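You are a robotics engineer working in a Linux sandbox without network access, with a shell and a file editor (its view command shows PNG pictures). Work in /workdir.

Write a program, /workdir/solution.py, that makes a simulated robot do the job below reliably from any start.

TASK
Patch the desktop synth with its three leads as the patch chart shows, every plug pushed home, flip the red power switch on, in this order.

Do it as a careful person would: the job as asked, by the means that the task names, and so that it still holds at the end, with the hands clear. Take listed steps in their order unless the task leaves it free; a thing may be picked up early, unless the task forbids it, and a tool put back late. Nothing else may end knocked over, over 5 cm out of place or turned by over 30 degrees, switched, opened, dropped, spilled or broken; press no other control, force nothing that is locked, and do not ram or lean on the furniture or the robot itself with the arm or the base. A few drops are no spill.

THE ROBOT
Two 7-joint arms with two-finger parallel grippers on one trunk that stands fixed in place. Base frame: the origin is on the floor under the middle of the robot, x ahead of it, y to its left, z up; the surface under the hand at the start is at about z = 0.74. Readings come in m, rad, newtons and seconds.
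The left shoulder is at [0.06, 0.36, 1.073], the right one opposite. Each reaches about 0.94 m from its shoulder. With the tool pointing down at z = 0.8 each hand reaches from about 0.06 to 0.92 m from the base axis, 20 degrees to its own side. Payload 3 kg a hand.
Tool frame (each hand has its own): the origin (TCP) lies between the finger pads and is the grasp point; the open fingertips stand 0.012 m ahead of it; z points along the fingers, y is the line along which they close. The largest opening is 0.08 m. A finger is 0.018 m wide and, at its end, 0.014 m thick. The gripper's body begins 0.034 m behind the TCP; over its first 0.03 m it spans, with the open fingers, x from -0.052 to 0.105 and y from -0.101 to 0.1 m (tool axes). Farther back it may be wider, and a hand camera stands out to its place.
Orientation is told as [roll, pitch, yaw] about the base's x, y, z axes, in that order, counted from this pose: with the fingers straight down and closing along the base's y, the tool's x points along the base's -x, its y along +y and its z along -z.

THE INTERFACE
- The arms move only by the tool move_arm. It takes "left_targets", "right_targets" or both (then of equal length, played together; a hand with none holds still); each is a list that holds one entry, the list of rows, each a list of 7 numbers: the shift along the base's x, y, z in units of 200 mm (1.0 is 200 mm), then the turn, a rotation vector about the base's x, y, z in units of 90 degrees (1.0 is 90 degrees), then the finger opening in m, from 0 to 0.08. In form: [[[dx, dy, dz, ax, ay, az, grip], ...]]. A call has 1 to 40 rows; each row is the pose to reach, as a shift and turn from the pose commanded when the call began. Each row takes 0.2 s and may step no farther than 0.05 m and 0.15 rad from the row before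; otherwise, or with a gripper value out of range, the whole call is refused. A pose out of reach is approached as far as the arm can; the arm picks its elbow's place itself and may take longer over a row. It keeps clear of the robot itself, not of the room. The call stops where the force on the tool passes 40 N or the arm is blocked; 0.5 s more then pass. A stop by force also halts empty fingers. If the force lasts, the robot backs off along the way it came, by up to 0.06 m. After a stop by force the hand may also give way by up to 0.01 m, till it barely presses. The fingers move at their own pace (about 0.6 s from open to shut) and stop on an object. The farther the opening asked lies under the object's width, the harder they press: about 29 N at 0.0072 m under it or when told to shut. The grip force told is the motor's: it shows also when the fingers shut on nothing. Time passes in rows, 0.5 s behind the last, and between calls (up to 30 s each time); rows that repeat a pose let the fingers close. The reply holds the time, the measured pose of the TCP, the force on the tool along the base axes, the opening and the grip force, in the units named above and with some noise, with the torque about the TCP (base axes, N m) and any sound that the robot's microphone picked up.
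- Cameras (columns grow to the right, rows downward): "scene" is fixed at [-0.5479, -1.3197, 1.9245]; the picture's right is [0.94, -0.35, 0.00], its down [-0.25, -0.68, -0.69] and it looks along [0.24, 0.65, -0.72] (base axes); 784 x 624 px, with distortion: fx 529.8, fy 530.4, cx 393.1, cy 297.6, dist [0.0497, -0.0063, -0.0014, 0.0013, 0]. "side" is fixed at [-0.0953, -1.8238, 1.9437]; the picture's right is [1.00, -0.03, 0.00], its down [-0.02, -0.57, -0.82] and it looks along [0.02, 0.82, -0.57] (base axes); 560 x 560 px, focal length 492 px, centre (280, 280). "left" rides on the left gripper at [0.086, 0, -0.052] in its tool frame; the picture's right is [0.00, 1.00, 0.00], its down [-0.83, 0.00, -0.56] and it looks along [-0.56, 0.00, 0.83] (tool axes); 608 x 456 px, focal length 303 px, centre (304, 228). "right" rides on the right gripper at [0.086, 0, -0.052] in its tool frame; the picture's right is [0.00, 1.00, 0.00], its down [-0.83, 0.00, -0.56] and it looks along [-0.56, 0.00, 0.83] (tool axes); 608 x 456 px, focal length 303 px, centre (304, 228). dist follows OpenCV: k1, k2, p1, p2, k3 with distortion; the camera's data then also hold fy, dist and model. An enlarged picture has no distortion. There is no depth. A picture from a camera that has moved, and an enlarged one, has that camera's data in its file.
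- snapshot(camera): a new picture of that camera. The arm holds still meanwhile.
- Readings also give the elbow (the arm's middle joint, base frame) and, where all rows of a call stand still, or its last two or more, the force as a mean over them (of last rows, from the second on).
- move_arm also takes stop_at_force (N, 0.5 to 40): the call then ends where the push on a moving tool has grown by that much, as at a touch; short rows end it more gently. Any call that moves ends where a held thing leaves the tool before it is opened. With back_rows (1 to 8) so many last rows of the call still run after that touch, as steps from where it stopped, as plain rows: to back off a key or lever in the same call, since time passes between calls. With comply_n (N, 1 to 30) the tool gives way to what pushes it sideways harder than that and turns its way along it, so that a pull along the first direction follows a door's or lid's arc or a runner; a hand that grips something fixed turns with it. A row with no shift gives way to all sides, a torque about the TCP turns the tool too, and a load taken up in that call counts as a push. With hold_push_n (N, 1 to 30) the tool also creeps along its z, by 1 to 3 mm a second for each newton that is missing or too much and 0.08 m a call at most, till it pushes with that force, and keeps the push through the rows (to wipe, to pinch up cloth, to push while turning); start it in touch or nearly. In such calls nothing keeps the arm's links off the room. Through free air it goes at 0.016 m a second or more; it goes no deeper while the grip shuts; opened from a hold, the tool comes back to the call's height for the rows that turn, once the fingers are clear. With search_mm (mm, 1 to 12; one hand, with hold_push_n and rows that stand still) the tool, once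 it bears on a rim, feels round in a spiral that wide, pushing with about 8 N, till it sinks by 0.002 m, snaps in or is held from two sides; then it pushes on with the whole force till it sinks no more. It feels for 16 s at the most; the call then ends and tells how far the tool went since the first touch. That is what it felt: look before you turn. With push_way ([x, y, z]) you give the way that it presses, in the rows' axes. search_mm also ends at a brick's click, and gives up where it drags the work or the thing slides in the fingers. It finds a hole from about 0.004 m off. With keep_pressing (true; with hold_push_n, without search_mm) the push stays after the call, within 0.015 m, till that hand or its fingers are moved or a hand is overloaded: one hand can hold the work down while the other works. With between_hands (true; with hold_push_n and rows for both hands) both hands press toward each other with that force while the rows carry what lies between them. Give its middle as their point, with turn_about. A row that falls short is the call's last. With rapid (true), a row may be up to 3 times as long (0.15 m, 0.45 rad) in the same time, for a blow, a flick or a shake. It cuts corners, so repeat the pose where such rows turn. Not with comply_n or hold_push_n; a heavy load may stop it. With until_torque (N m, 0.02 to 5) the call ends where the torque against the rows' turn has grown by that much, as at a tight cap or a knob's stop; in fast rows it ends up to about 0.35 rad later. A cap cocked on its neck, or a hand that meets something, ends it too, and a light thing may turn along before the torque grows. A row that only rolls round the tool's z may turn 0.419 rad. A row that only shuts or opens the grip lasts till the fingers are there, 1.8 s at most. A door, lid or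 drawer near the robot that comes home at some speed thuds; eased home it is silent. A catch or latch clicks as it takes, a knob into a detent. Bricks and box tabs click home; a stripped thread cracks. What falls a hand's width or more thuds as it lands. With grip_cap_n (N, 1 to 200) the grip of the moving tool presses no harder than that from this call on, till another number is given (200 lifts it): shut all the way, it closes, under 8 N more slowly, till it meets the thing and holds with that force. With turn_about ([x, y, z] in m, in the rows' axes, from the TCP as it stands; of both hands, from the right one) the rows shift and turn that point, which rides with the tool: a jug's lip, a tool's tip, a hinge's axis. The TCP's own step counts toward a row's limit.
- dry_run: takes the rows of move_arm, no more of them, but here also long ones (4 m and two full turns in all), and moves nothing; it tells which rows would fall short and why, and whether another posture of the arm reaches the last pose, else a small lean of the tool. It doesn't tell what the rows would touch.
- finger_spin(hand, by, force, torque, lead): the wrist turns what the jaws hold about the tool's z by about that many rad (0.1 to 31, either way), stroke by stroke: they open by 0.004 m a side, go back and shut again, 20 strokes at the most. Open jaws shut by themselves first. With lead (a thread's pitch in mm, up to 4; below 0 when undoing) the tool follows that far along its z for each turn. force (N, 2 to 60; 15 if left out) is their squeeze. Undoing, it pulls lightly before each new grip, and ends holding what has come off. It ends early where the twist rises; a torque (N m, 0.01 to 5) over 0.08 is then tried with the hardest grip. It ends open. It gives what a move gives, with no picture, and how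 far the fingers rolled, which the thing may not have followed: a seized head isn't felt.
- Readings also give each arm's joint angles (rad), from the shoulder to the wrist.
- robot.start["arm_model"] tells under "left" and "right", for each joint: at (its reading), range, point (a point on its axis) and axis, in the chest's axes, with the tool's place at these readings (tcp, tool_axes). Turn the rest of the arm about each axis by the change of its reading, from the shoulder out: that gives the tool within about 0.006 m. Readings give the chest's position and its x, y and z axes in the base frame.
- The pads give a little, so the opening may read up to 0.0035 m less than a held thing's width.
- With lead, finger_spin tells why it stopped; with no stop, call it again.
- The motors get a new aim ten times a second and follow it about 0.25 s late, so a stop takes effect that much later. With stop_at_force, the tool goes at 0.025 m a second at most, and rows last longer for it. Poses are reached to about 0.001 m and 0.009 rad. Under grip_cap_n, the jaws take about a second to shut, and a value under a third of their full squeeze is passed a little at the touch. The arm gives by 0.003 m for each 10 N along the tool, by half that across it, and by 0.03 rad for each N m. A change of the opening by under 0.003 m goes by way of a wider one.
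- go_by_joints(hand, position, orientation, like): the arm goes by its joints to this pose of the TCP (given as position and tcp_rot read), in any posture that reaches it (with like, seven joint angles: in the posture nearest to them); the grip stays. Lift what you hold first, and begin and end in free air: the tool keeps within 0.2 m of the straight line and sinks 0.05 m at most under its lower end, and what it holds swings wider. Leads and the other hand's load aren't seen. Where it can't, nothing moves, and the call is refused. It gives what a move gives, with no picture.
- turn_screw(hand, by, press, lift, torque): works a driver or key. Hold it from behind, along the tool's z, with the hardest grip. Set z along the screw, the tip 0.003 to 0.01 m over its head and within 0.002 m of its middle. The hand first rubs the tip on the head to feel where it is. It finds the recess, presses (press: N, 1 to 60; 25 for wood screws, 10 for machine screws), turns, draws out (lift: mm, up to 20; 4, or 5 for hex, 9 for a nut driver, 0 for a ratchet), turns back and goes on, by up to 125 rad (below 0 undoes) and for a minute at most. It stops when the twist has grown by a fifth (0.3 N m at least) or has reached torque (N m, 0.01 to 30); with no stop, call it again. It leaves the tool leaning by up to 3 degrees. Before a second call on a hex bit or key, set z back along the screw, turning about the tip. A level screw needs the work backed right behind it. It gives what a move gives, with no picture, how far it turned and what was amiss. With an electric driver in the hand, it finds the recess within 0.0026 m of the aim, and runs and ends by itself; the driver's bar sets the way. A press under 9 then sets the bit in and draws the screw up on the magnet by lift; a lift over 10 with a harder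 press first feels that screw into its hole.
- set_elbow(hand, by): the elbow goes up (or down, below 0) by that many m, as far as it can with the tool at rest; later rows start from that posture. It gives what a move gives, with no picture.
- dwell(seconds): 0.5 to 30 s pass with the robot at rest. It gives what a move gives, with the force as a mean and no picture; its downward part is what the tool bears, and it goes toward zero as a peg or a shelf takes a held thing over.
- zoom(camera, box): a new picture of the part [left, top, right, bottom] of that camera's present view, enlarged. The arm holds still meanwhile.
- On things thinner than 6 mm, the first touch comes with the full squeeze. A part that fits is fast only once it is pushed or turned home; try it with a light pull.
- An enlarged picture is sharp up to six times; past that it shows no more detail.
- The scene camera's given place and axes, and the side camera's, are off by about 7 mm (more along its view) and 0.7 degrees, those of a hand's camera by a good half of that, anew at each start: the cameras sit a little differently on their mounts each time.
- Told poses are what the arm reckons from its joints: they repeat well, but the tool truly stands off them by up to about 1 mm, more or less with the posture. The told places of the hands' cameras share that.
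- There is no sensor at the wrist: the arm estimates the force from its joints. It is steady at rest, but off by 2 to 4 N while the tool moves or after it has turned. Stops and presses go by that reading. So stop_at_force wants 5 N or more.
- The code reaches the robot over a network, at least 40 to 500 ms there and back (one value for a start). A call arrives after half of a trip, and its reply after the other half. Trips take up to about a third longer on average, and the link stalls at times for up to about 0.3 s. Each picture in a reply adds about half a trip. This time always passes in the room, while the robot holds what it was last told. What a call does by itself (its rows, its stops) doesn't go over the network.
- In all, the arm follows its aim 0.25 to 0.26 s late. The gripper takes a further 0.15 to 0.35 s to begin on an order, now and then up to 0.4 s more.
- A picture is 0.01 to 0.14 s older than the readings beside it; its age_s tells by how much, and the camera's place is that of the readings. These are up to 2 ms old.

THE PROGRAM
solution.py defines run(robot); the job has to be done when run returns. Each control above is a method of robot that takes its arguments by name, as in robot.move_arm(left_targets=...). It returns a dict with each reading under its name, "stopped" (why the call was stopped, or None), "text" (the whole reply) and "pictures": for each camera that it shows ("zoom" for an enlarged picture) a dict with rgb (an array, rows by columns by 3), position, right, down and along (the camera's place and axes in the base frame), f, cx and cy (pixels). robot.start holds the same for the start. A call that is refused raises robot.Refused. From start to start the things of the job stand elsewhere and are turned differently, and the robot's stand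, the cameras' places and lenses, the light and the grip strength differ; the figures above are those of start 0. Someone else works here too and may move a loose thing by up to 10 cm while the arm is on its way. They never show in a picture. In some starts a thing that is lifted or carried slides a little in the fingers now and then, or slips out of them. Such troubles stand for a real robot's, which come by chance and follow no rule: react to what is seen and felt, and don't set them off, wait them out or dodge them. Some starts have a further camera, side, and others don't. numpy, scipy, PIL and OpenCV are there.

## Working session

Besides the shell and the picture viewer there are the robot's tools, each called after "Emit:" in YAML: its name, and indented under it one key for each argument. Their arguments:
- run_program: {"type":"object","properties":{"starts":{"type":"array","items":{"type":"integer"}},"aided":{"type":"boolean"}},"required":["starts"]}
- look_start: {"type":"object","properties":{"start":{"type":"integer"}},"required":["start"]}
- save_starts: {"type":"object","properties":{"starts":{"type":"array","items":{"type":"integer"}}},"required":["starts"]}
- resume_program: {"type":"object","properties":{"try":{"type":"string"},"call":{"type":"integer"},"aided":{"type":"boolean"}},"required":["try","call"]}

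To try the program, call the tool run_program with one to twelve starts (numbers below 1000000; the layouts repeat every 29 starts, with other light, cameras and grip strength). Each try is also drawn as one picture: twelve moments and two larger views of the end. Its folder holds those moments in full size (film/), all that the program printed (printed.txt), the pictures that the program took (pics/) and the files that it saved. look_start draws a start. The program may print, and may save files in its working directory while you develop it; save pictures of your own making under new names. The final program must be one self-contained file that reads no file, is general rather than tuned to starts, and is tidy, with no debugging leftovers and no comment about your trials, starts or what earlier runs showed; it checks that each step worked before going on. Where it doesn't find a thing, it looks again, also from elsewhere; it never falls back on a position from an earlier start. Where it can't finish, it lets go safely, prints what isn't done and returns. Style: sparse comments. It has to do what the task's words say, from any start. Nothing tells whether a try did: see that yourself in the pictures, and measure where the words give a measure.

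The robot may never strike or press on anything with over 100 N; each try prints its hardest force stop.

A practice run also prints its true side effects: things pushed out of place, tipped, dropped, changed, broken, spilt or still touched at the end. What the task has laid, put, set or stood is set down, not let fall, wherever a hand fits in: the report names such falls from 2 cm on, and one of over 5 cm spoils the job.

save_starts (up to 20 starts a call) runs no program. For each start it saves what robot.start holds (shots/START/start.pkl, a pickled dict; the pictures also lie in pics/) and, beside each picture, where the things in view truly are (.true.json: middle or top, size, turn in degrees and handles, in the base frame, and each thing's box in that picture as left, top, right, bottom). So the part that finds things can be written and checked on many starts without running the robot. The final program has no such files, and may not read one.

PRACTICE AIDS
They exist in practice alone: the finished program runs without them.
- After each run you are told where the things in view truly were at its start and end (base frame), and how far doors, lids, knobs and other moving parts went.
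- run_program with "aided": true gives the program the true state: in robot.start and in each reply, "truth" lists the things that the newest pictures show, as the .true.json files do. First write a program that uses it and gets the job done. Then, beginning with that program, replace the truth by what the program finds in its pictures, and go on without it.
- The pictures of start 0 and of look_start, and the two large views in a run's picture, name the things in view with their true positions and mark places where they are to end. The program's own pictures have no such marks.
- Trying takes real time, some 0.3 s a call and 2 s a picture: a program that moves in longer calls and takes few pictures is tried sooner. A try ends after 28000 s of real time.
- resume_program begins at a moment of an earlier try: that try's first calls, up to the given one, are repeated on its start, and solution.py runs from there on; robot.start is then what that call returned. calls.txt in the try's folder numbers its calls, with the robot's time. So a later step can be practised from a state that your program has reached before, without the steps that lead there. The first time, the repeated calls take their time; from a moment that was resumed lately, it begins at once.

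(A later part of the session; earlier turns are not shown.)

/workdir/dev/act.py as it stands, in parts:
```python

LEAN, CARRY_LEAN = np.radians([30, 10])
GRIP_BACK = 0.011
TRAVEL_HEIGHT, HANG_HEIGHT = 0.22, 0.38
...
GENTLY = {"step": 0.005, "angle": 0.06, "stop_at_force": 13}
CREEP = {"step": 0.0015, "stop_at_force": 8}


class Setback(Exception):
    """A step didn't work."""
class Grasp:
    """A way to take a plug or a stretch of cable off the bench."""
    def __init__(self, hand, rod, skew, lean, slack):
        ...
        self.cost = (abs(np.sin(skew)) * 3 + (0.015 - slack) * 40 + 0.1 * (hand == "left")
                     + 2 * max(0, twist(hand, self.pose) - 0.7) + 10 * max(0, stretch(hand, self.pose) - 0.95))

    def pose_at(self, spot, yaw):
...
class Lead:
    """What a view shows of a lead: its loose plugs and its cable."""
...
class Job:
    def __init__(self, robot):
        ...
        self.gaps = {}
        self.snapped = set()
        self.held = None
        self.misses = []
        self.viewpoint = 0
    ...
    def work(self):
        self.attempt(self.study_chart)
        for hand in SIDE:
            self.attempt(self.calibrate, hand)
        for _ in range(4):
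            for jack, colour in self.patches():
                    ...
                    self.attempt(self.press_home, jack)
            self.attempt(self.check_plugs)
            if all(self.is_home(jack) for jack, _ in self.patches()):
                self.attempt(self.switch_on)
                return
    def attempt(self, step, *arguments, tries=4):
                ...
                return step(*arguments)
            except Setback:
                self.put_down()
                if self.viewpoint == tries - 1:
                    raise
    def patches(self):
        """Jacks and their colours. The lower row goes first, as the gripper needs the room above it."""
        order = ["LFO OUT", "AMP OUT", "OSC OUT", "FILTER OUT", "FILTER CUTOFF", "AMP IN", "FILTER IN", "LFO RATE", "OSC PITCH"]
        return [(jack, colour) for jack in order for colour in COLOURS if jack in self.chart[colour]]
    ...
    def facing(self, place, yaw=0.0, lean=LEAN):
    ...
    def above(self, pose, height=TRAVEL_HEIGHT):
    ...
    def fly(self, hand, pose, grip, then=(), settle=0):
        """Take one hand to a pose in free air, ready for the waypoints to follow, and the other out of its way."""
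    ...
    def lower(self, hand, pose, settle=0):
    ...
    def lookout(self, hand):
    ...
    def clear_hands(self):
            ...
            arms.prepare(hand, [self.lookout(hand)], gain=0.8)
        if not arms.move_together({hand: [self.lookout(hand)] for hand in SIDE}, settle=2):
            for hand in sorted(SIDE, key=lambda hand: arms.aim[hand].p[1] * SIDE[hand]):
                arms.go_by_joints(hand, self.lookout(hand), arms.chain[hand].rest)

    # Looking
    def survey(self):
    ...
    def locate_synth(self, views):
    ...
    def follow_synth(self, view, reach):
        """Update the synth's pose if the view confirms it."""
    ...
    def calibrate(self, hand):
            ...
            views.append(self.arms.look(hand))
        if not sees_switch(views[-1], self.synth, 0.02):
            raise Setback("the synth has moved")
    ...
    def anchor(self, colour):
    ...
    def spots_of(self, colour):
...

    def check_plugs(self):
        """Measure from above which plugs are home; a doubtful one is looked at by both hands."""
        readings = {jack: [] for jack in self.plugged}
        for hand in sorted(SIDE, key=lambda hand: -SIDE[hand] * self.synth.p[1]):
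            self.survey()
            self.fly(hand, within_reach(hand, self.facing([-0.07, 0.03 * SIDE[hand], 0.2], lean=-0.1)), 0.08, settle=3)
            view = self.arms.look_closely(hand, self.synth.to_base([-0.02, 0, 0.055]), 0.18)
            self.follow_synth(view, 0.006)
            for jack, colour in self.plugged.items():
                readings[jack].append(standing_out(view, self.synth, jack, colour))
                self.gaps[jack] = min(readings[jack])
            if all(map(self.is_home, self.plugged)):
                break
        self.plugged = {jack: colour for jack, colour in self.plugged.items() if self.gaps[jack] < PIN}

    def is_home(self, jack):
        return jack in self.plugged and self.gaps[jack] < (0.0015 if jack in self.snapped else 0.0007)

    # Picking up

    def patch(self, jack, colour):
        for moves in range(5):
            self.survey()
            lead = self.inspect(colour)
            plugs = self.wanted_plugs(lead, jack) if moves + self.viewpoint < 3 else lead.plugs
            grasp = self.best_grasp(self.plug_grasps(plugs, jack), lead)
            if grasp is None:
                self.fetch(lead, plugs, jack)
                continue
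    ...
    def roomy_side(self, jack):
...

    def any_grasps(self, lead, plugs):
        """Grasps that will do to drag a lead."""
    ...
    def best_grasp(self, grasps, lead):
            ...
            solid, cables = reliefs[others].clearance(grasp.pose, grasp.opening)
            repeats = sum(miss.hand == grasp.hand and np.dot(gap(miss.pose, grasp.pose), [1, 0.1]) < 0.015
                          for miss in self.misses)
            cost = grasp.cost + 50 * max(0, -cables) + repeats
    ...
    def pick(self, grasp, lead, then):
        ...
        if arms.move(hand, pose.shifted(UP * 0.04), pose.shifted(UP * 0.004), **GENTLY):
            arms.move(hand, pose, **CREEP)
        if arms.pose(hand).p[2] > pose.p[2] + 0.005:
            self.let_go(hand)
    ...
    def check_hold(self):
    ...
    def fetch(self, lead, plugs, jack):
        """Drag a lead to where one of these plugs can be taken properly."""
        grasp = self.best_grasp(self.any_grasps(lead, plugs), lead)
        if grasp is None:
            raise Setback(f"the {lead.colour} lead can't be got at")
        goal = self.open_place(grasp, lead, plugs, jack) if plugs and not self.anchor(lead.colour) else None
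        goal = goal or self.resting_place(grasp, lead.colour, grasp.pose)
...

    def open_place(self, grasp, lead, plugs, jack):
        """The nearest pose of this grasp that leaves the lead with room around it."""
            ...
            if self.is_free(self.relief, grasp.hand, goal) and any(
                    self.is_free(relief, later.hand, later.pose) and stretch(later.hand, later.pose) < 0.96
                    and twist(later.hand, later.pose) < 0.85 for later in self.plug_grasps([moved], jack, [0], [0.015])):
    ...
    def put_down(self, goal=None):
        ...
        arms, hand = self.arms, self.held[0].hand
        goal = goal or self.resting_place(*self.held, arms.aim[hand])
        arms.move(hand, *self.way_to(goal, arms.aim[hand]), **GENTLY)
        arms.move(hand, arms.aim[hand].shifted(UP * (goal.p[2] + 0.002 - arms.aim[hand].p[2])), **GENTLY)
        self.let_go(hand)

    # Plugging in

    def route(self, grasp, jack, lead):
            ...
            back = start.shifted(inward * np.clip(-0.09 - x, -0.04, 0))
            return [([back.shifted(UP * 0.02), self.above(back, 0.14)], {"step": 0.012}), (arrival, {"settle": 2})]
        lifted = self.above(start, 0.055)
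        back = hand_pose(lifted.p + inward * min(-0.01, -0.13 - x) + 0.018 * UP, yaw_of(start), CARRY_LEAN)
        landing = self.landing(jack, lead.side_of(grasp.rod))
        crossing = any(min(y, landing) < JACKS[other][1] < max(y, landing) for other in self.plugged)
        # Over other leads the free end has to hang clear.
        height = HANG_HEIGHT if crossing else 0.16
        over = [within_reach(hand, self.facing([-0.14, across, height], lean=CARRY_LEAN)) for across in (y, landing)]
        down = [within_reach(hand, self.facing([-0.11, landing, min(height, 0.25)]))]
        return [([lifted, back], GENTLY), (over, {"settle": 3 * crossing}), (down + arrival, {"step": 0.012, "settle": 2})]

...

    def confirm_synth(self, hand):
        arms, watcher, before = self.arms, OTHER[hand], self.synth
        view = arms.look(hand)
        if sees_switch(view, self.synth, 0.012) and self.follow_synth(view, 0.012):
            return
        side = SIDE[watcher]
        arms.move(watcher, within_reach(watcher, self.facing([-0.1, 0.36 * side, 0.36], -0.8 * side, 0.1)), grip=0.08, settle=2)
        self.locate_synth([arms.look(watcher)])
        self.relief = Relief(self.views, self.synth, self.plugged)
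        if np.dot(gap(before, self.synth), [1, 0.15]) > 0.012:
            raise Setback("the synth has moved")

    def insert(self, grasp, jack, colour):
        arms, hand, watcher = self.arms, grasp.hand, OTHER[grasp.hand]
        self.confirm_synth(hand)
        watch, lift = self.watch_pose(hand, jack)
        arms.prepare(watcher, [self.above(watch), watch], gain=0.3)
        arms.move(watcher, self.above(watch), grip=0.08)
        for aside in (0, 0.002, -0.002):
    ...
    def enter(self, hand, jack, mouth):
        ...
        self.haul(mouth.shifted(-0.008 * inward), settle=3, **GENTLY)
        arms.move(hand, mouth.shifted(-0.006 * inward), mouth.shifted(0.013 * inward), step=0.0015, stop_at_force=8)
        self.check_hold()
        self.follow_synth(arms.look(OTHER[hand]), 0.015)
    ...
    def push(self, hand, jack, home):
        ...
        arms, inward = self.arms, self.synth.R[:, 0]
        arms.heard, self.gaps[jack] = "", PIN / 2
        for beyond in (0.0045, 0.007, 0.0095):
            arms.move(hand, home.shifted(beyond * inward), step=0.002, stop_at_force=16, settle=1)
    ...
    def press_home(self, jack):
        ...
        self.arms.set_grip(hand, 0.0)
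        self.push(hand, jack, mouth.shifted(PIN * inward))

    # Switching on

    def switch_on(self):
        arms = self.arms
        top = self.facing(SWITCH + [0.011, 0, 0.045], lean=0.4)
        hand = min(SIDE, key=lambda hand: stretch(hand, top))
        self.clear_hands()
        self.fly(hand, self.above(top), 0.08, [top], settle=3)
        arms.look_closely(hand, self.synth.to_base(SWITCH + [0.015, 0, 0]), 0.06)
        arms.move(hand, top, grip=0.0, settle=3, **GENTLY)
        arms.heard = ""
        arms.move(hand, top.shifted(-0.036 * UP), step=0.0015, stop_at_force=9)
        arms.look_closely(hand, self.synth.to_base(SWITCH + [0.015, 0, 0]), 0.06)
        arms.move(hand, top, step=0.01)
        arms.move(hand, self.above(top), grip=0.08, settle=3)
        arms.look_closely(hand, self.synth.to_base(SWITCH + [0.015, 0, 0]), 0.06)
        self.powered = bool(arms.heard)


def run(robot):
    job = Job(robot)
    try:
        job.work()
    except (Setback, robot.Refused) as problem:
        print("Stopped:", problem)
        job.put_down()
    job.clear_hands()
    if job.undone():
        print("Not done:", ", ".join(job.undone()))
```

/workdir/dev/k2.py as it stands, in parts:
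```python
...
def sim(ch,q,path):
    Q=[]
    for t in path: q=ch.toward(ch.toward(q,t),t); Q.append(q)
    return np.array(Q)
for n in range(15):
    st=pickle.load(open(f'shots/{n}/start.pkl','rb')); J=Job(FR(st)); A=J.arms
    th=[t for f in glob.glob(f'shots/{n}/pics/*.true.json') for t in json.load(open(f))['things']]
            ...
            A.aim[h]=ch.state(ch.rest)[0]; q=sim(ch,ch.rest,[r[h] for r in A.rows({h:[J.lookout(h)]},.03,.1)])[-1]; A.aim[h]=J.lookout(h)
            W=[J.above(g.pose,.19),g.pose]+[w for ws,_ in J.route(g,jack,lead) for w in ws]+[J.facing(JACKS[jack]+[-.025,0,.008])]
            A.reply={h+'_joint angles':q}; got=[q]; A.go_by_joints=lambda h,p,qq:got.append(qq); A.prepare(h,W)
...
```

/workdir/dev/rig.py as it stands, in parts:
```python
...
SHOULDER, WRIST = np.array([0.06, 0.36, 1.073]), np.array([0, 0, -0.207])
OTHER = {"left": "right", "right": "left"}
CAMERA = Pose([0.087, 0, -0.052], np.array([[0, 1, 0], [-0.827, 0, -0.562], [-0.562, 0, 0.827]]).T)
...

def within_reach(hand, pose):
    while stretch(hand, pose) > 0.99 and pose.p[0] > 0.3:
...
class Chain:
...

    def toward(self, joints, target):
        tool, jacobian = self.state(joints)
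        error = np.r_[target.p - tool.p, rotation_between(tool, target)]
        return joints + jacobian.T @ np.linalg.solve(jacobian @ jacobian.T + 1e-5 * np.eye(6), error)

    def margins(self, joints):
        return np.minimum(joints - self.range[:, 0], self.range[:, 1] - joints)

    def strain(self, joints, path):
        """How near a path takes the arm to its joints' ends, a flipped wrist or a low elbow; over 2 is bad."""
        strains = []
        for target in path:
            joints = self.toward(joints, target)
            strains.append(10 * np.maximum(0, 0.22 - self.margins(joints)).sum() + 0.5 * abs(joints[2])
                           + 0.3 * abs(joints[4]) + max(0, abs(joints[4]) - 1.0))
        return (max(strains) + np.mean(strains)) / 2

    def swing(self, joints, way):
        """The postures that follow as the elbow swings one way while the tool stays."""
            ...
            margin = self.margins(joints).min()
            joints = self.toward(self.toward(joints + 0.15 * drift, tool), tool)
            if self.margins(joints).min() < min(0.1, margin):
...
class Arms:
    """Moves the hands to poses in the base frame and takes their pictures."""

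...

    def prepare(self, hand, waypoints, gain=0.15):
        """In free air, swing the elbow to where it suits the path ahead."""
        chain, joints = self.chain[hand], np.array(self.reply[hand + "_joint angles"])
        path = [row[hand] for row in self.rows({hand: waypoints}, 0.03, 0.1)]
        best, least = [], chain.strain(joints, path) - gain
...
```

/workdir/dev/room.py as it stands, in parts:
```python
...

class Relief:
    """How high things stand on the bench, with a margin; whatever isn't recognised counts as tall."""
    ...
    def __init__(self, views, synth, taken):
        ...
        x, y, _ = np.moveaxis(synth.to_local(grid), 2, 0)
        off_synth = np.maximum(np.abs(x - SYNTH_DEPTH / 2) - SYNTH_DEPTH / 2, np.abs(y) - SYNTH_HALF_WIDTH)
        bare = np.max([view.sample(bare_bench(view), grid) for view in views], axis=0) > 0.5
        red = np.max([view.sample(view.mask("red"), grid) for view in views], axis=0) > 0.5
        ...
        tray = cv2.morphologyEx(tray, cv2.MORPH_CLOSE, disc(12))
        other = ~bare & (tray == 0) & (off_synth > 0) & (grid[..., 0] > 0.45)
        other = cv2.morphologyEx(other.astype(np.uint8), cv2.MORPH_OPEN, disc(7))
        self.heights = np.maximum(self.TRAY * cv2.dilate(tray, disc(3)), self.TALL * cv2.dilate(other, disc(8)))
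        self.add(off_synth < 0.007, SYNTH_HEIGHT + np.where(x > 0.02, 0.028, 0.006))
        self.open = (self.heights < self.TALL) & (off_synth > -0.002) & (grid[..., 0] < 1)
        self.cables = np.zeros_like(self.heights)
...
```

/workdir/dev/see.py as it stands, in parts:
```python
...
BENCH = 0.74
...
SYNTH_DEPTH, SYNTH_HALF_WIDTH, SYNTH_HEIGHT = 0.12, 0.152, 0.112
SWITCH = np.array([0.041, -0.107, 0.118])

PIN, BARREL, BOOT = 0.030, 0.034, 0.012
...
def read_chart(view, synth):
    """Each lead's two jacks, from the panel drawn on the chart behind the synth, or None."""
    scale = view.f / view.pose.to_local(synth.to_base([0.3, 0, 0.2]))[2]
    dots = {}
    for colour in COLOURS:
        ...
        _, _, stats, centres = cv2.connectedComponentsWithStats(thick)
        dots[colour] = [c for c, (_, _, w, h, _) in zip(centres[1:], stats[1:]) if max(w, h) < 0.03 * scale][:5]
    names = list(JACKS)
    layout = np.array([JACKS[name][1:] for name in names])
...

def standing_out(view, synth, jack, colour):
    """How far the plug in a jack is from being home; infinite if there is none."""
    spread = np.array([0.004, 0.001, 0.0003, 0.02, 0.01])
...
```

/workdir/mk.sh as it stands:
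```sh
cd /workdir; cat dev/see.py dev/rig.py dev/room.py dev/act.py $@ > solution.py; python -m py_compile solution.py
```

View /workdir/v/a.png

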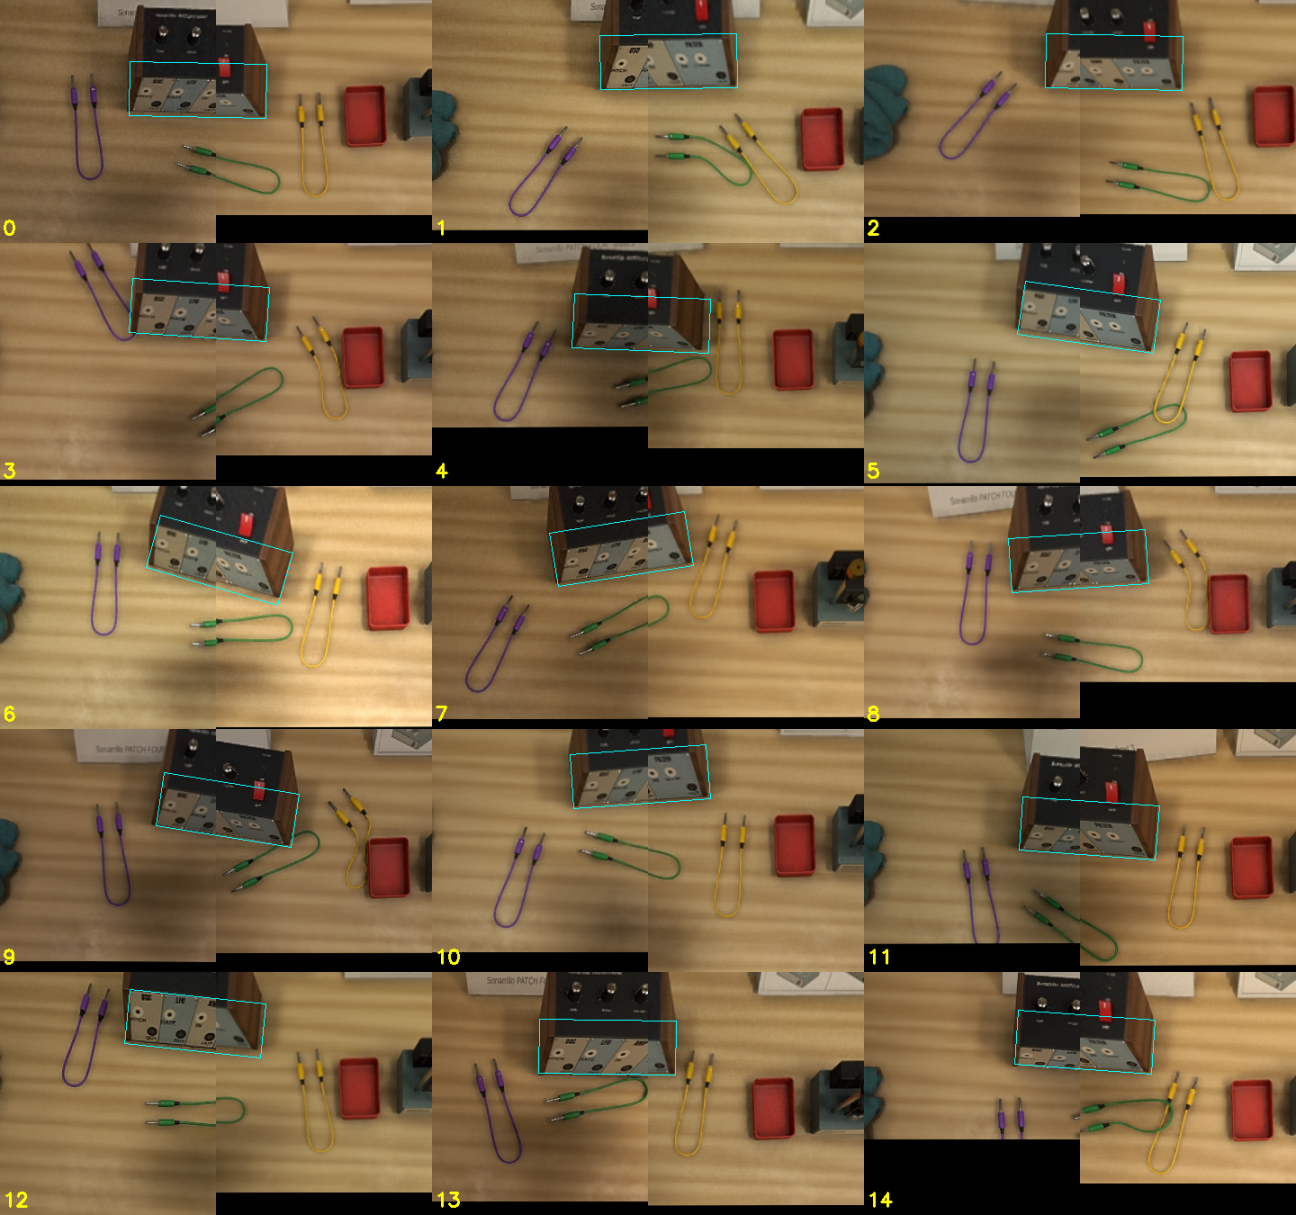

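```bash
cd /workdir && cp dev/act.py dev/act_008.py && cat > ed.py <<'E'
def edit(path, *pairs):
    s=open(path).read()
    for a,b in zip(pairs[::2],pairs[1::2]):
        assert s.count(a)==1,(s.count(a),a)
        s=s.replace(a,b)
    open(path,'w').write(s)
def redo(path, name, text):
    """replace a def (by name) with new text"""
    import re
    s=open(path).read()
    m=re.search(r'^( *)def '+name+r'\(.*?(?=^\n*(?:\1(?:def |@|# )|def |class |[A-Z#])|\Z)',s,re.S|re.M) 
    ind=m.group(1); L=s[m.start():].split('\n'); n=1
    while n<len(L) and (not L[n].strip() or L[n].startswith(ind+' ')): n+=1
    while not L[n-1].strip(): n-=1
    s=s[:m.start()]+text.strip('\n')+'\n'+'\n'.join(L[n:])
    open(path,'w').write(s)
E
python - <<'E'
from ed import *
edit('dev/see.py',
"SWITCH = np.array([0.041, -0.107, 0.118])\n","SWITCH, LAMP = np.array([0.040, -0.108, 0.118]), np.array([0.0855, -0.108, 0.114])\n",
"""        dots[colour] = [c for c, (_, _, w, h, _) in zip(centres[1:], stats[1:]) if max(w, h) < 0.03 * scale][:5]
""","""        offsets = (centres - middle) / scale
        dots[colour] = [centres[i] for i in np.argsort(np.abs(offsets) @ [1, 2])
                        if stats[i, 2:4].max() < 0.03 * scale and (np.abs(offsets[i]) < [0.45, 0.14]).all()][:4]
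""",
"""    scale = view.f / view.pose.to_local(synth.to_base([0.3, 0, 0.2]))[2]
""","""    behind = synth.to_base([0.3, 0, 0.2])
    middle, scale = view.project(behind), view.f / view.pose.to_local(behind)[2]
""")
redo('dev/see.py','sees_switch','''
def level_patch(synth, place, reach):
    span = np.arange(-reach, reach, 0.001)
    return plane_grid(synth.to_base(place), synth.R[:, 0], synth.R[:, 1], span, span)


def sees_switch(view, synth, reach):
    return view.sample(view.mask("red"), level_patch(synth, SWITCH, reach)).sum() > 80


def lamp_is_lit(view, synth):
    red, green, _ = view.sample(view.rgb, level_patch(synth, LAMP, 0.009)).T
    return np.sum((green > 2 * np.median(green) + 60) & (green > red)) > 12
''')
edit('dev/see.py','''def standing_out(''','''def sees_plug(view, synth, jack, colour):
    return view.sample(view.mask(colour), seated_plug(synth, jack).at(np.linspace(-0.012, 0.012, 9))).mean() > 0.4


def standing_out(''',"infinite if there is none.","infinite if none shows clearly.")

redo('dev/rig.py','toward','''
    def toward(self, joints, target):
        """The least change of the joints that brings the tool to a nearby pose, and how freely it moves there."""
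        tool, jacobian = self.state(joints)
        error = np.r_[target.p - tool.p, rotation_between(tool, target)]
        square = jacobian @ jacobian.T + 1e-5 * np.eye(6)
        return joints + jacobian.T @ np.linalg.solve(square, error), np.sqrt(np.linalg.eigvalsh(square)[0])
''')
redo('dev/rig.py','strain','''
    def strain(self, joints, path):
        """How near a path takes the arm to its joints' ends, a singular posture, a flipped wrist or a low elbow."""
        strains = []
        for target in path:
            joints, freedom = self.toward(joints, target)
            strains.append(10 * np.maximum(0, 0.22 - self.margins(joints)).sum() + 30 * max(0, 0.06 - freedom)
                           + 0.5 * abs(joints[2]) + 0.3 * abs(joints[4]) + max(0, abs(joints[4]) - 1.0))
        return (max(strains) + np.mean(strains)) / 2
''')
edit('dev/rig.py',"self.toward(self.toward(joints + 0.15 * drift, tool), tool)","self.toward(self.toward(joints + 0.15 * drift, tool)[0], tool)[0]",
'''    def prepare(self''','''    def joints(self, hand):
        return np.array(self.reply[hand + "_joint angles"])

    def prepare(self''','''np.array(self.reply[hand + "_joint angles"])
        path''','''self.joints(hand)
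        path''')

A='dev/act.py'
edit(A,'''CREEP = {"step": 0.0015, "stop_at_force": 8}''','''CREEP = {"step": 0.0015, "stop_at_force": 8}
TUG = {"step": 0.005, "angle": 0.06, "stop_at_force": 25}''',
'''                     + 2 * max(0, twist(hand, self.pose) - 0.7) + 10 * max(0, stretch(hand, self.pose) - 0.95))''',
'''                     + 2 * max(0, twist(hand, self.pose) - 0.7) + 10 * max(0, abs(stretch(hand, self.pose) - 0.74) - 0.21))''',
'''        self.snapped = set()
''','''        self.snapped = set()
        self.pushes = dict.fromkeys(JACKS, 0)
''',
'''        if not arms.move_together({hand: [self.lookout(hand)] for hand in SIDE}, settle=2):
            for hand in sorted(SIDE, key=lambda hand: arms.aim[hand].p[1] * SIDE[hand]):
                arms.go_by_joints(hand, self.lookout(hand), arms.chain[hand].rest)
''','''        arrived = arms.move_together({hand: [self.lookout(hand)] for hand in SIDE}, settle=2)
        for hand in sorted(SIDE, key=lambda hand: arms.aim[hand].p[1] * SIDE[hand]):
            if not arrived or np.abs(arms.joints(hand)[[2, 4]]).max() > 1.0:
                arms.go_by_joints(hand, self.lookout(hand), arms.chain[hand].rest)
                arms.move(hand, self.lookout(hand), settle=2)
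''',
'''        for hand in SIDE:
            arms.prepare(hand, [self.lookout(hand)], gain=0.8)
''','''        for hand in SIDE:
            arms.prepare(hand, [self.lookout(hand)], gain=1.5)
''',
"moves + self.viewpoint < 3 else","max(moves - 1, self.viewpoint) < 2 else",
'''            if grasp is None:
                self.fetch(lead, plugs, jack)''','''            if grasp is None:
                self.fetch(lead, plugs, jack)''',
"stretch(later.hand, later.pose) < 0.96","0.53 < stretch(later.hand, later.pose) < 0.96",
)
redo(A,'check_plugs','''
    def check_plugs(self):
        """Measure from above which plugs are home; a doubtful one is looked at by both hands."""
        gaps, present = dict.fromkeys(self.plugged, np.inf), set()
        for hand in sorted(SIDE, key=lambda hand: -SIDE[hand] * self.synth.to_base([0, -0.08, 0])[1]):
            self.survey()
            place = [-0.07, 0.03 if hand == "left" else -0.05, 0.2]
            self.fly(hand, within_reach(hand, self.facing(place, lean=-0.1)), 0.08, settle=3)
            view = self.arms.look_closely(hand, self.synth.to_base([-0.02, 0, 0.055]), 0.18)
            self.follow_synth(view, 0.006)
            for jack, colour in self.plugged.items():
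                gaps[jack] = min(gaps[jack], standing_out(view, self.synth, jack, colour))
                if gaps[jack] < PIN:
                    self.gaps[jack] = gaps[jack]
                if gaps[jack] < PIN or sees_plug(view, self.synth, jack, colour):
                    present.add(jack)
            if max(gaps.values(), default=0) < PIN and all(map(self.is_home, self.plugged)):
                break
        self.plugged = {jack: colour for jack, colour in self.plugged.items() if jack in present}
''')
redo(A,'is_home','''
    def is_home(self, jack):
        """A plug counts as home once it has snapped in, or shows no gap after several firm pushes."""
        if jack not in self.plugged:
            return False
        return self.gaps[jack] < 0.0025 if jack in self.snapped else self.gaps[jack] < 0.001 and self.pushes[jack] > 2
''')
redo(A,'any_grasps','''
    def handles(self, lead):
        """The parts that a lead can be dragged by; of a seated lead, only its free end."""
        if not self.anchor(lead.colour):
            return lead.plugs + lead.cable
        return lead.plugs + [rod for rod in lead.cable for plug in lead.plugs
                             if np.linalg.norm(rod.centre - plug.at(-0.055)) < 0.02]

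    @staticmethod
    def any_grasps(rods, plugs):
        for rod in rods:
            remoteness = min((np.linalg.norm(rod.centre - plug.centre) for plug in plugs), default=0)
            skews = (0, 15, -15, 30, -30) if isinstance(rod, Plug) else (0, 25, -25, 50, -50)
            for hand, skew, flip, lean in itertools.product(SIDE, skews, (0, 180), (0, LEAN)):
                grasp = Grasp(hand, rod, np.radians(skew + flip), lean, 0.015)
                grasp.cost += 5 * remoteness + 0.5 * lean + 0.3 * (not grasp.is_plug)
                yield grasp
''')
redo(A,'pick','''
    def straddle(self, grasp, lead, then):
        """Set the open fingers down on either side of a plug or cable."""
        arms, hand = self.arms, grasp.hand
        self.misses.append((hand, grasp.pose))
        hover = hand_pose(self.above(grasp.pose, 0.19).p, yaw_of(grasp.pose), min(grasp.lean, CARRY_LEAN))
        near = grasp.pose.shifted(UP * 0.075)
        self.fly(hand, hover, grasp.opening, [near, grasp.pose, *then])
        self.lower(hand, near, settle=2)
        pose = self.aim_again(grasp, lead, arms.look_closely(hand, grasp.rod.centre, 0.09))
        if arms.move(hand, pose.shifted(UP * 0.04), pose.shifted(UP * 0.016), **GENTLY):
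            arms.move(hand, pose, **CREEP)
        if arms.pose(hand).p[2] > pose.p[2] + 0.005:
            self.let_go(hand)
            raise Setback("the hand met something")

    def pick(self, grasp, lead, then):
        arms, hand = self.arms, grasp.hand
        self.straddle(grasp, lead, then)
        arms.set_grip(hand, 0.0)
        if grasp.is_plug and arms.width(hand) > 2 * BARREL_RADIUS + 0.0005:
            arms.set_grip(hand, arms.width(hand) + 0.006)
            arms.set_grip(hand, 0.0)
        self.held = grasp, lead.colour
        self.check_hold()
''')
edit(A,'''            repeats = sum(miss.hand == grasp.hand and np.dot(gap(miss.pose, grasp.pose), [1, 0.1]) < 0.015
                          for miss in self.misses)''','''            repeats = sum(hand == grasp.hand and np.dot(gap(pose, grasp.pose), [1, 0.1]) < 0.015 for hand, pose in self.misses)''',
'''        grasp = self.best_grasp(self.any_grasps(lead, plugs), lead)
        if grasp is None:
            raise Setback(f"the {lead.colour} lead can't be got at")
''','''        grasp = self.best_grasp(self.any_grasps(self.handles(lead), plugs), lead)
        if grasp is None:
            self.comb(lead)
            return
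''',
'''    def open_place(self''','''    def comb(self, lead):
        """Draw a seated lead out from the panel, letting its cable slide between the fingers."""
        rods = [rod for rod in lead.cable if self.synth.to_local(rod.centre)[0] < -0.06]
        grasp = self.best_grasp(self.any_grasps(rods, []), lead)
        if grasp is None:
            raise Setback(f"the {lead.colour} lead can't be got at")
        root = self.synth.to_base(JACKS.get(self.anchor(lead.colour), UP) * [0, 1, 0])
        outward = unit(np.mean([rod.centre for rod in lead.plugs or rods], axis=0) - 0.25 * self.synth.R[:, 0] - root)
        goal = grasp.pose_at(root + 0.27 * outward, yaw_of(grasp.pose)).shifted(0.0015 * UP)
        self.straddle(grasp, lead, [goal])
        self.arms.set_grip(grasp.hand, CABLE + 0.003)
        self.arms.move(grasp.hand, self.arms.aim[grasp.hand].shifted(0.0015 * UP), goal, step=0.004, stop_at_force=8)
        self.let_go(grasp.hand)

    def open_place(self''',
'''        arms.move(hand, *self.way_to(goal, arms.aim[hand]), **GENTLY)
        arms.move(hand, arms.aim[hand].shifted(UP * (goal.p[2] + 0.002 - arms.aim[hand].p[2])), **GENTLY)
''','''        arms.move(hand, *self.way_to(goal, arms.aim[hand]), **GENTLY)
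        goal = arms.aim[hand].shifted(UP * (goal.p[2] + 0.002 - arms.aim[hand].p[2]))
        if arms.move(hand, goal.shifted(0.016 * UP), **GENTLY):
            arms.move(hand, goal, **CREEP)
''',
'''            except Setback:
                self.put_down()
''','''            except Setback:
                self.put_down()
''',
'''        goal = goal or self.resting_place(*self.held, arms.aim[hand])
''','''        if goal is None:
            goal = self.resting_place(*self.held, arms.aim[hand])
            self.misses.append((hand, goal))
''',
'''        # Over other leads the free end has to hang clear.
        height = HANG_HEIGHT if crossing else 0.16
''','''        pinched = bool((off_synth(self.synth, self.spots_of(lead.colour)) < 0.001).any())
        # The whole lead is lifted to pass over others, or to draw it from under the synth.
        hanging = crossing or pinched
        height = HANG_HEIGHT if hanging else 0.16
''',
'''(over, {"settle": 3 * crossing}), (down + arrival, {"step": 0.012, "settle": 2})]''',
'''(over[:1], TUG if pinched else {}), (over[1:], {"settle": 3 * hanging}),
                (down + arrival, {"step": 0.012, "settle": 2})]''',
'''        arms.heard, self.gaps[jack] = "", PIN / 2
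''','''        arms.heard, self.gaps[jack] = "", PIN / 4
        self.pushes[jack] += 1
        self.snapped.discard(jack)
''',
'''        self.push(hand, jack, mouth.shifted(PIN * inward))
''','''        self.push(hand, jack, mouth.shifted(PIN * inward))
        if not self.is_home(jack):
            raise Setback(f"the plug doesn't go home in {jack}")
''',
"step=0.0015, stop_at_force=8)\n        self.check_hold()","**CREEP)\n        self.check_hold()")
redo(A,'confirm_synth','''
    def confirm_synth(self, hand):
        """Make sure, with a plug in hand, that the synth still stands where it did."""
        arms, watcher, before = self.arms, OTHER[hand], self.synth
        view = arms.look(hand)
        landmarks = [sees_plug(view, self.synth, *plug) for plug in self.plugged.items()]
        if (any(landmarks) or sees_switch(view, self.synth, 0.012)) and self.follow_synth(view, 0.012):
            return
        side = SIDE[watcher]
        arms.move(watcher, within_reach(watcher, self.facing([-0.1, 0.34 * side, 0.36], -side, 0.4)), grip=0.08, settle=2)
        view = arms.look(watcher)
        if sees_switch(view, self.synth, 0.006):
            return
        self.locate_synth([view])
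        self.relief = Relief(self.views, self.synth, self.plugged)
        if np.dot(gap(before, self.synth), [1, 0.15]) > 0.012:
            raise Setback("the synth has moved")
''')
redo(A,'switch_on','''
    def switch_on(self):
        """Press the far end of the rocker with shut fingers; the lamp behind it shows whether that worked."""
        arms = self.arms
        self.survey()
        hand = min(SIDE, key=lambda hand: stretch(hand, self.over_switch(0)))
        self.fly(hand, self.over_switch(0.1), 0.08, [self.over_switch(0)], settle=3)
        if self.check_lamp(hand):
            return
        arms.set_grip(hand, 0.0)
        self.lower(hand, self.over_switch(0.04), settle=3)
        arms.move(hand, self.over_switch(0.009), step=0.0015, stop_at_force=9 + 3 * self.viewpoint)
        arms.move(hand, self.over_switch(0.05), step=0.01)
        arms.move(hand, self.over_switch(0.1), grip=0.08, settle=3)
        if not self.check_lamp(hand):
            raise Setback("the lamp stays dark")

    def over_switch(self, height):
        return self.facing(SWITCH + [0.012, 0, height], lean=0.4)

    def check_lamp(self, hand):
        view = self.arms.look_closely(hand, self.synth.to_base((SWITCH + LAMP) / 2), 0.06)
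        if not sees_switch(view, self.synth, 0.006):
            raise Setback("the synth has moved")
        self.powered = lamp_is_lit(view, self.synth)
        return self.powered
''')
edit('dev/room.py','''        off_synth = np.maximum(np.abs(x - SYNTH_DEPTH / 2) - SYNTH_DEPTH / 2, np.abs(y) - SYNTH_HALF_WIDTH)
''','''        away = off_synth(synth, grid)
''',"(off_synth > 0)","(away > 0)","off_synth < 0.007","away < 0.007","(off_synth > -0.002)","(away > -0.002)",
'''class Relief:''','''def off_synth(synth, points):
    x, y, _ = np.moveaxis(synth.to_local(points), -1, 0)
    return np.maximum(np.abs(x - SYNTH_DEPTH / 2) - SYNTH_DEPTH / 2, np.abs(y) - SYNTH_HALF_WIDTH)


class Relief:''')
edit('dev/k2.py',"q=ch.toward(ch.toward(q,t),t)","q=ch.toward(ch.toward(q,t)[0],t)[0]","W=[J.above(g.pose,.19),g.pose]","W=[hand_pose(J.above(g.pose,.19).p,yaw_of(g.pose),CARRY_LEAN),g.pose.shifted(.075*UP),g.pose]")
E
cat > dev/t8.py <<'E'
exec(open('dev/lib.py').read())
for f in sorted(glob.glob('runs/*/p0[01]*.pkl')):
    d=pickle.load(open(f,'rb'))
    if d.get('who','')!='study_chart': continue
    v=L(f); S=Pose(*d['synth']); t=time.time(); r=read_chart(v,S)
    b=S.to_base([.3,0,.2]); mid=v.project(b); sc=v.f/v.pose.to_local(b)[2]
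    th=cv2.morphologyEx((v.mask('purple')>.4).astype(np.uint8),cv2.MORPH_OPEN,disc(3)); ce=cv2.connectedComponentsWithStats(th)[3][1:]
    print(f,r and sorted(r['yellow']),'%.1fs'%(time.time()-t),(((ce-mid)/sc*100)[-2:]).round().tolist())
for f in ('0/p216','10/p337','0/p210','10/p331','1/p322','1/p328'):
    v=L(f'runs/008_start{f}.pkl'); S=Pose(*v.d['synth']); print(f,lamp_is_lit(v,S),sees_switch(v,S,.006))
E
python dev/t8.py; python dev/k2.py
```

```text
runs/007_start0/p006.pkl ['FILTER IN', 'OSC OUT'] 0.1s [[-13.0, -4.0], [2.0, 0.0]]
runs/007_start13/p006.pkl ['FILTER IN', 'OSC OUT'] 0.1s [[-5.0, -5.0], [11.0, -0.0]]
runs/007_start9/p006.pkl ['FILTER IN', 'OSC OUT'] 0.1s [[-1.0, -5.0], [16.0, -2.0]]
runs/008_start0/p005.pkl ['FILTER IN', 'OSC OUT'] 0.1s [[-13.0, -4.0], [2.0, 0.0]]
runs/008_start1/p005.pkl ['FILTER IN', 'OSC OUT'] 0.1s [[-16.0, -7.0], [1.0, -1.0]]
runs/008_start10/p005.pkl ['FILTER IN', 'OSC OUT'] 0.1s [[-15.0, -6.0], [0.0, -0.0]]
runs/008_start9/p005.pkl ['FILTER IN', 'OSC OUT'] 0.1s [[-1.0, -5.0], [16.0, -1.0]]
runs/008_start9/p010.pkl ['FILTER IN', 'OSC OUT'] 0.1s [[-1.0, -5.0], [16.0, -1.0]]
0/p216 True True
10/p337 True True
0/p210 False True
10/p331 False True
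1/p322 False True
1/p328 True True
0 gR 0.3>0.3 m6:0.51 q5 0.3 | yR 0.3>0.3 m6:0.33 q5 0.9 | pL 0.4>0.2 m6:0.34 q5 0.9 | gR 1.1>0.4 m7:0.32 q5 0.8 | pL 0.4>0.4 m6:0.53 q5 0.4 | yR 0.4>0.4 m6:0.55 q5 0.5 1s
1 gR 0.3>0.3 m6:0.63 q5 0.6 | yR 0.3>0.3 m6:0.27 q5 0.5 | pR 0.3>0.3 m7:0.37 q5 0.9 | gR 0.3>0.3 m7:0.29 q5 0.9 | pL 0.3>0.3 m2:0.45 q5 0.2 | yR 0.4>0.4 m6:0.55 q5 0.6 1s
2 gR 0.6>0.4 m6:0.50 q5 0.4 | yR 0.2>0.2 m6:0.23 q5 0.8 | p none | gR 0.3>0.3 m7:0.25 q5 0.9 | pL 9.0>12.8 m2:0.37 q5 0.2 | yR 0.4>0.4 m6:0.53 q5 0.7 1s
3 gR 0.3>0.3 m2:0.64 q5 0.4 | yR 0.2>0.2 m6:0.39 q5 0.6 | pL 0.2>0.2 m2:0.57 q5 0.9 | gR 0.4>0.4 m7:0.20 q5 0.9 | pL 0.3>0.3 m6:0.57 q5 0.3 | yR 0.4>0.4 m2:0.56 q5 0.3 1s
4 gR 0.3>0.3 m6:0.72 q5 0.3 | yR 0.2>0.2 m6:0.59 q5 0.8 | pL 0.2>0.2 m6:0.42 q5 0.9 | gR 1.0>0.4 m7:0.35 q5 0.7 | pL 0.3>0.3 m6:0.57 q5 0.3 | yR 0.4>0.4 m6:0.55 q5 0.5 1s
5 gR 0.4>0.4 m4:0.62 q5 0.9 | yR 0.3>0.3 m6:0.57 q5 0.8 | pL 0.4>0.4 m6:0.17 q5 0.8 | gL 0.2>0.2 m6:0.46 q5 0.2 | pL 0.3>0.3 m6:0.60 q5 0.4 | yR 0.4>0.4 m6:0.57 q5 0.4 1s
6 gR 0.3>0.3 m2:0.69 q5 0.3 | yR 0.3>0.3 m6:0.46 q5 0.7 | pL 0.2>0.2 m6:0.51 q5 0.9 | gL 0.2>0.2 m6:0.44 q5 0.1 | pL 0.3>0.3 m6:0.56 q5 0.6 | yR 0.4>0.4 m2:0.50 q5 0.3 1s
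7 gR 0.3>0.3 m6:0.69 q5 0.1 | yR 0.2>0.2 m2:0.63 q5 0.8 | pL 0.4>0.4 m6:0.30 q5 0.7 | gR 0.3>0.3 m7:0.39 q5 0.8 | pL 0.3>0.3 m2:0.56 q5 0.2 | yR 0.3>0.3 m6:0.61 q5 0.4 1s
8 gR 0.3>0.3 m6:0.58 q5 0.2 | yR 0.2>0.2 m6:0.60 q5 0.9 | pL 0.2>0.2 m6:0.46 q5 0.8 | gR 0.4>0.4 m7:0.21 q5 1.0 | pL 0.3>0.3 m2:0.57 q5 0.3 | yR 0.4>0.4 m6:0.54 q5 0.6 1s
9 gR 0.2>0.2 m7:0.52 q5 0.9 | yR 0.3>0.3 m4:0.44 q5 0.8 | pL 0.3>0.3 m6:0.41 q5 1.0 | gL 0.2>0.2 m6:0.41 q5 0.2 | pL 0.3>0.3 m6:0.55 q5 0.4 | yR 0.4>0.4 m6:0.57 q5 0.4 1s
10 gR 0.2>0.2 m2:0.67 q5 0.3 | yR 0.3>0.3 m6:0.47 q5 0.8 | pL 0.2>0.2 m6:0.27 q5 0.6 | gR 0.3>0.3 m7:0.42 q5 0.8 | pL 0.3>0.3 m2:0.47 q5 0.3 | yR 0.3>0.3 m2:0.62 q5 0.3 1s
11 gR 0.4>0.4 m6:0.32 q5 0.9 | yR 0.3>0.3 m6:0.36 q5 1.0 | pR 1.1>0.5 m6:0.43 q5 1.0 | gR 2.2>0.5 m6:0.52 q5 0.2 | pL 0.4>0.4 m6:0.55 q5 0.3 | yR 0.5>0.5 m6:0.48 q5 0.7 1s
12 gR 0.3>0.3 m2:0.56 q5 0.2 | yL 0.9>1.1 m4:-1.42 q5 0.8 | pL 0.2>0.2 m2:0.62 q5 0.7 | gR 0.2>0.2 m7:0.28 q5 0.8 | pL 0.3>0.3 m6:0.61 q5 0.4 | yR 0.3>0.3 m2:0.42 q5 0.3 1s
13 gR 0.3>0.3 m2:0.60 q5 0.2 | yR 0.3>0.3 m2:0.54 q5 0.7 | pL 0.5>0.2 m6:0.30 q5 0.8 | gR 0.3>0.3 m7:0.27 q5 0.8 | pL 0.4>0.4 m6:0.52 q5 0.4 | yR 0.4>0.4 m2:0.57 q5 0.4 1s
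14 gR 0.3>0.3 m6:0.72 q5 0.4 | yR 0.4>0.4 m7:0.46 q5 0.9 | pR 0.4>0.4 m7:0.51 q5 1.2 | gR 0.6>0.3 m7:0.27 q5 0.8 | pL 0.3>0.3 m6:0.62 q5 0.3 | yR 0.4>0.4 m6:0.57 q5 0.5 2s
```

```bash
cd /workdir && python - <<'E'
from ed import *
edit('dev/see.py',".all()][:4]",".all()][:5]")
edit('dev/rig.py','''def within_reach(''','''def eased(hand, pose):
    """Near the shoulder a leaning hand cramps the wrist, so there it travels more upright."""
    return pose if stretch(hand, pose) > 0.75 else hand_pose(pose.p, yaw_of(pose), CARRY_LEAN)


def within_reach(''','''OTHER = {''','''LEAN, CARRY_LEAN = np.radians([30, 10])
OTHER = {''')
edit('dev/act.py',"LEAN, CARRY_LEAN = np.radians([30, 10])\n","",
"hover = hand_pose(self.above(grasp.pose, 0.19).p, yaw_of(grasp.pose), min(grasp.lean, CARRY_LEAN))\n        near = grasp.pose.shifted(UP * 0.075)","hover, near = eased(hand, self.above(grasp.pose, 0.19)), grasp.pose.shifted(UP * 0.075)",
"back = hand_pose(lifted.p + inward * min(-0.01, -0.13 - x) + 0.018 * UP, yaw_of(start), CARRY_LEAN)","back = eased(hand, lifted.shifted(inward * min(-0.01, -0.13 - x) + 0.018 * UP))",
"self.above(back, 0.14)]","eased(hand, self.above(back, 0.14))]")
edit('dev/k2.py',"hand_pose(J.above(g.pose,.19).p,yaw_of(g.pose),CARRY_LEAN)","eased(h,J.above(g.pose,.19))")
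E
cat > dev/k4.py <<'E'
exec(open('dev/lib.py').read())
class FR:
    Refused=Exception
    def __init__(s,st): s.start=st
def sim(ch,q,path):
    Q=[]
    for t in path: q=ch.toward(ch.toward(q,t)[0],t)[0]; Q.append(q)
    return np.array(Q)
rng=np.random.default_rng(0); bad=0; N=0
for n in (0,9,1):
    st=pickle.load(open(f'shots/{n}/start.pkl','rb')); J=Job(FR(st)); A=J.arms
    J.views=[View(st['pictures'][h],h,np.zeros(6)) for h in SIDE]; J.synth=find_synth(J.views); J.relief=Relief(J.views,J.synth,{})
    J.spots_of=lambda c:np.zeros((1,3))
    J.chart=dict(yellow=('OSC OUT','FILTER IN'),green=('LFO OUT','FILTER CUTOFF'),purple=('FILTER OUT','AMP IN'))
    for k in range(70):
        i=rng.integers(6); jack,c=J.patches()[i]; J.plugged=dict(J.patches()[:i])
        p=Plug([rng.uniform(.4,.7),rng.uniform(-.35,.35),.7465],direction(np.radians(rng.uniform(-130,130))))
        gs=[g for g in J.plug_grasps([p],jack) if reaches(g.hand,g.pose)]
        if not gs: continue
        g=min(gs,key=lambda g:g.cost); lead=Lead.__new__(Lead); lead.colour=c; lead.side_of=lambda p:J.roomy_side(jack); h=g.hand; ch=A.chain[h]
        A.aim[h]=ch.state(ch.rest)[0]; q=sim(ch,ch.rest,[r[h] for r in A.rows({h:[J.lookout(h)]},.03,.1)])[-1]; A.aim[h]=J.lookout(h)
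        W=[eased(h,J.above(g.pose,.19)),g.pose.shifted(.075*UP),g.pose]+[w for ws,_ in J.route(g,jack,lead) for w in ws]+[J.facing(JACKS[jack]+[-.025,0,.008])]
        A.reply={h+'_joint angles':q}; got=[q]; A.go_by_joints=lambda h,p,qq:got.append(qq); A.prepare(h,W)
        path=[r[h] for r in A.rows({h:W},.008,.03)]; Q=sim(ch,got[-1],path); M=np.array([ch.margins(x) for x in Q]); m=M.min(0); N+=1
        if m.min()<.05: bad+=1; f=np.flatnonzero(M.min(1)<.05)[0]; print(n,i,h,p.centre[:2]*100,'%.0f'%np.degrees(heading(p.axis)),'st%.2f tw%.2f lean%.0f pred%.1f m%d:%.2f'%(stretch(h,g.pose),twist(h,g.pose),np.degrees(g.lean),min(99,ch.strain(got[-1],path[::4])),M[f].argmin()+1,max(-9,m.min())),'at z',round(path[f].p[2]-BENCH,2),f,len(path))
print(bad,N)
E
python dev/k2.py | grep -E 'm[0-9]:(-|0\.0)'; python dev/k4.py
```

```text
0 208
```

```bash
cd /workdir && sh mk.sh dev/hook.py
```

```text
(no output)
```

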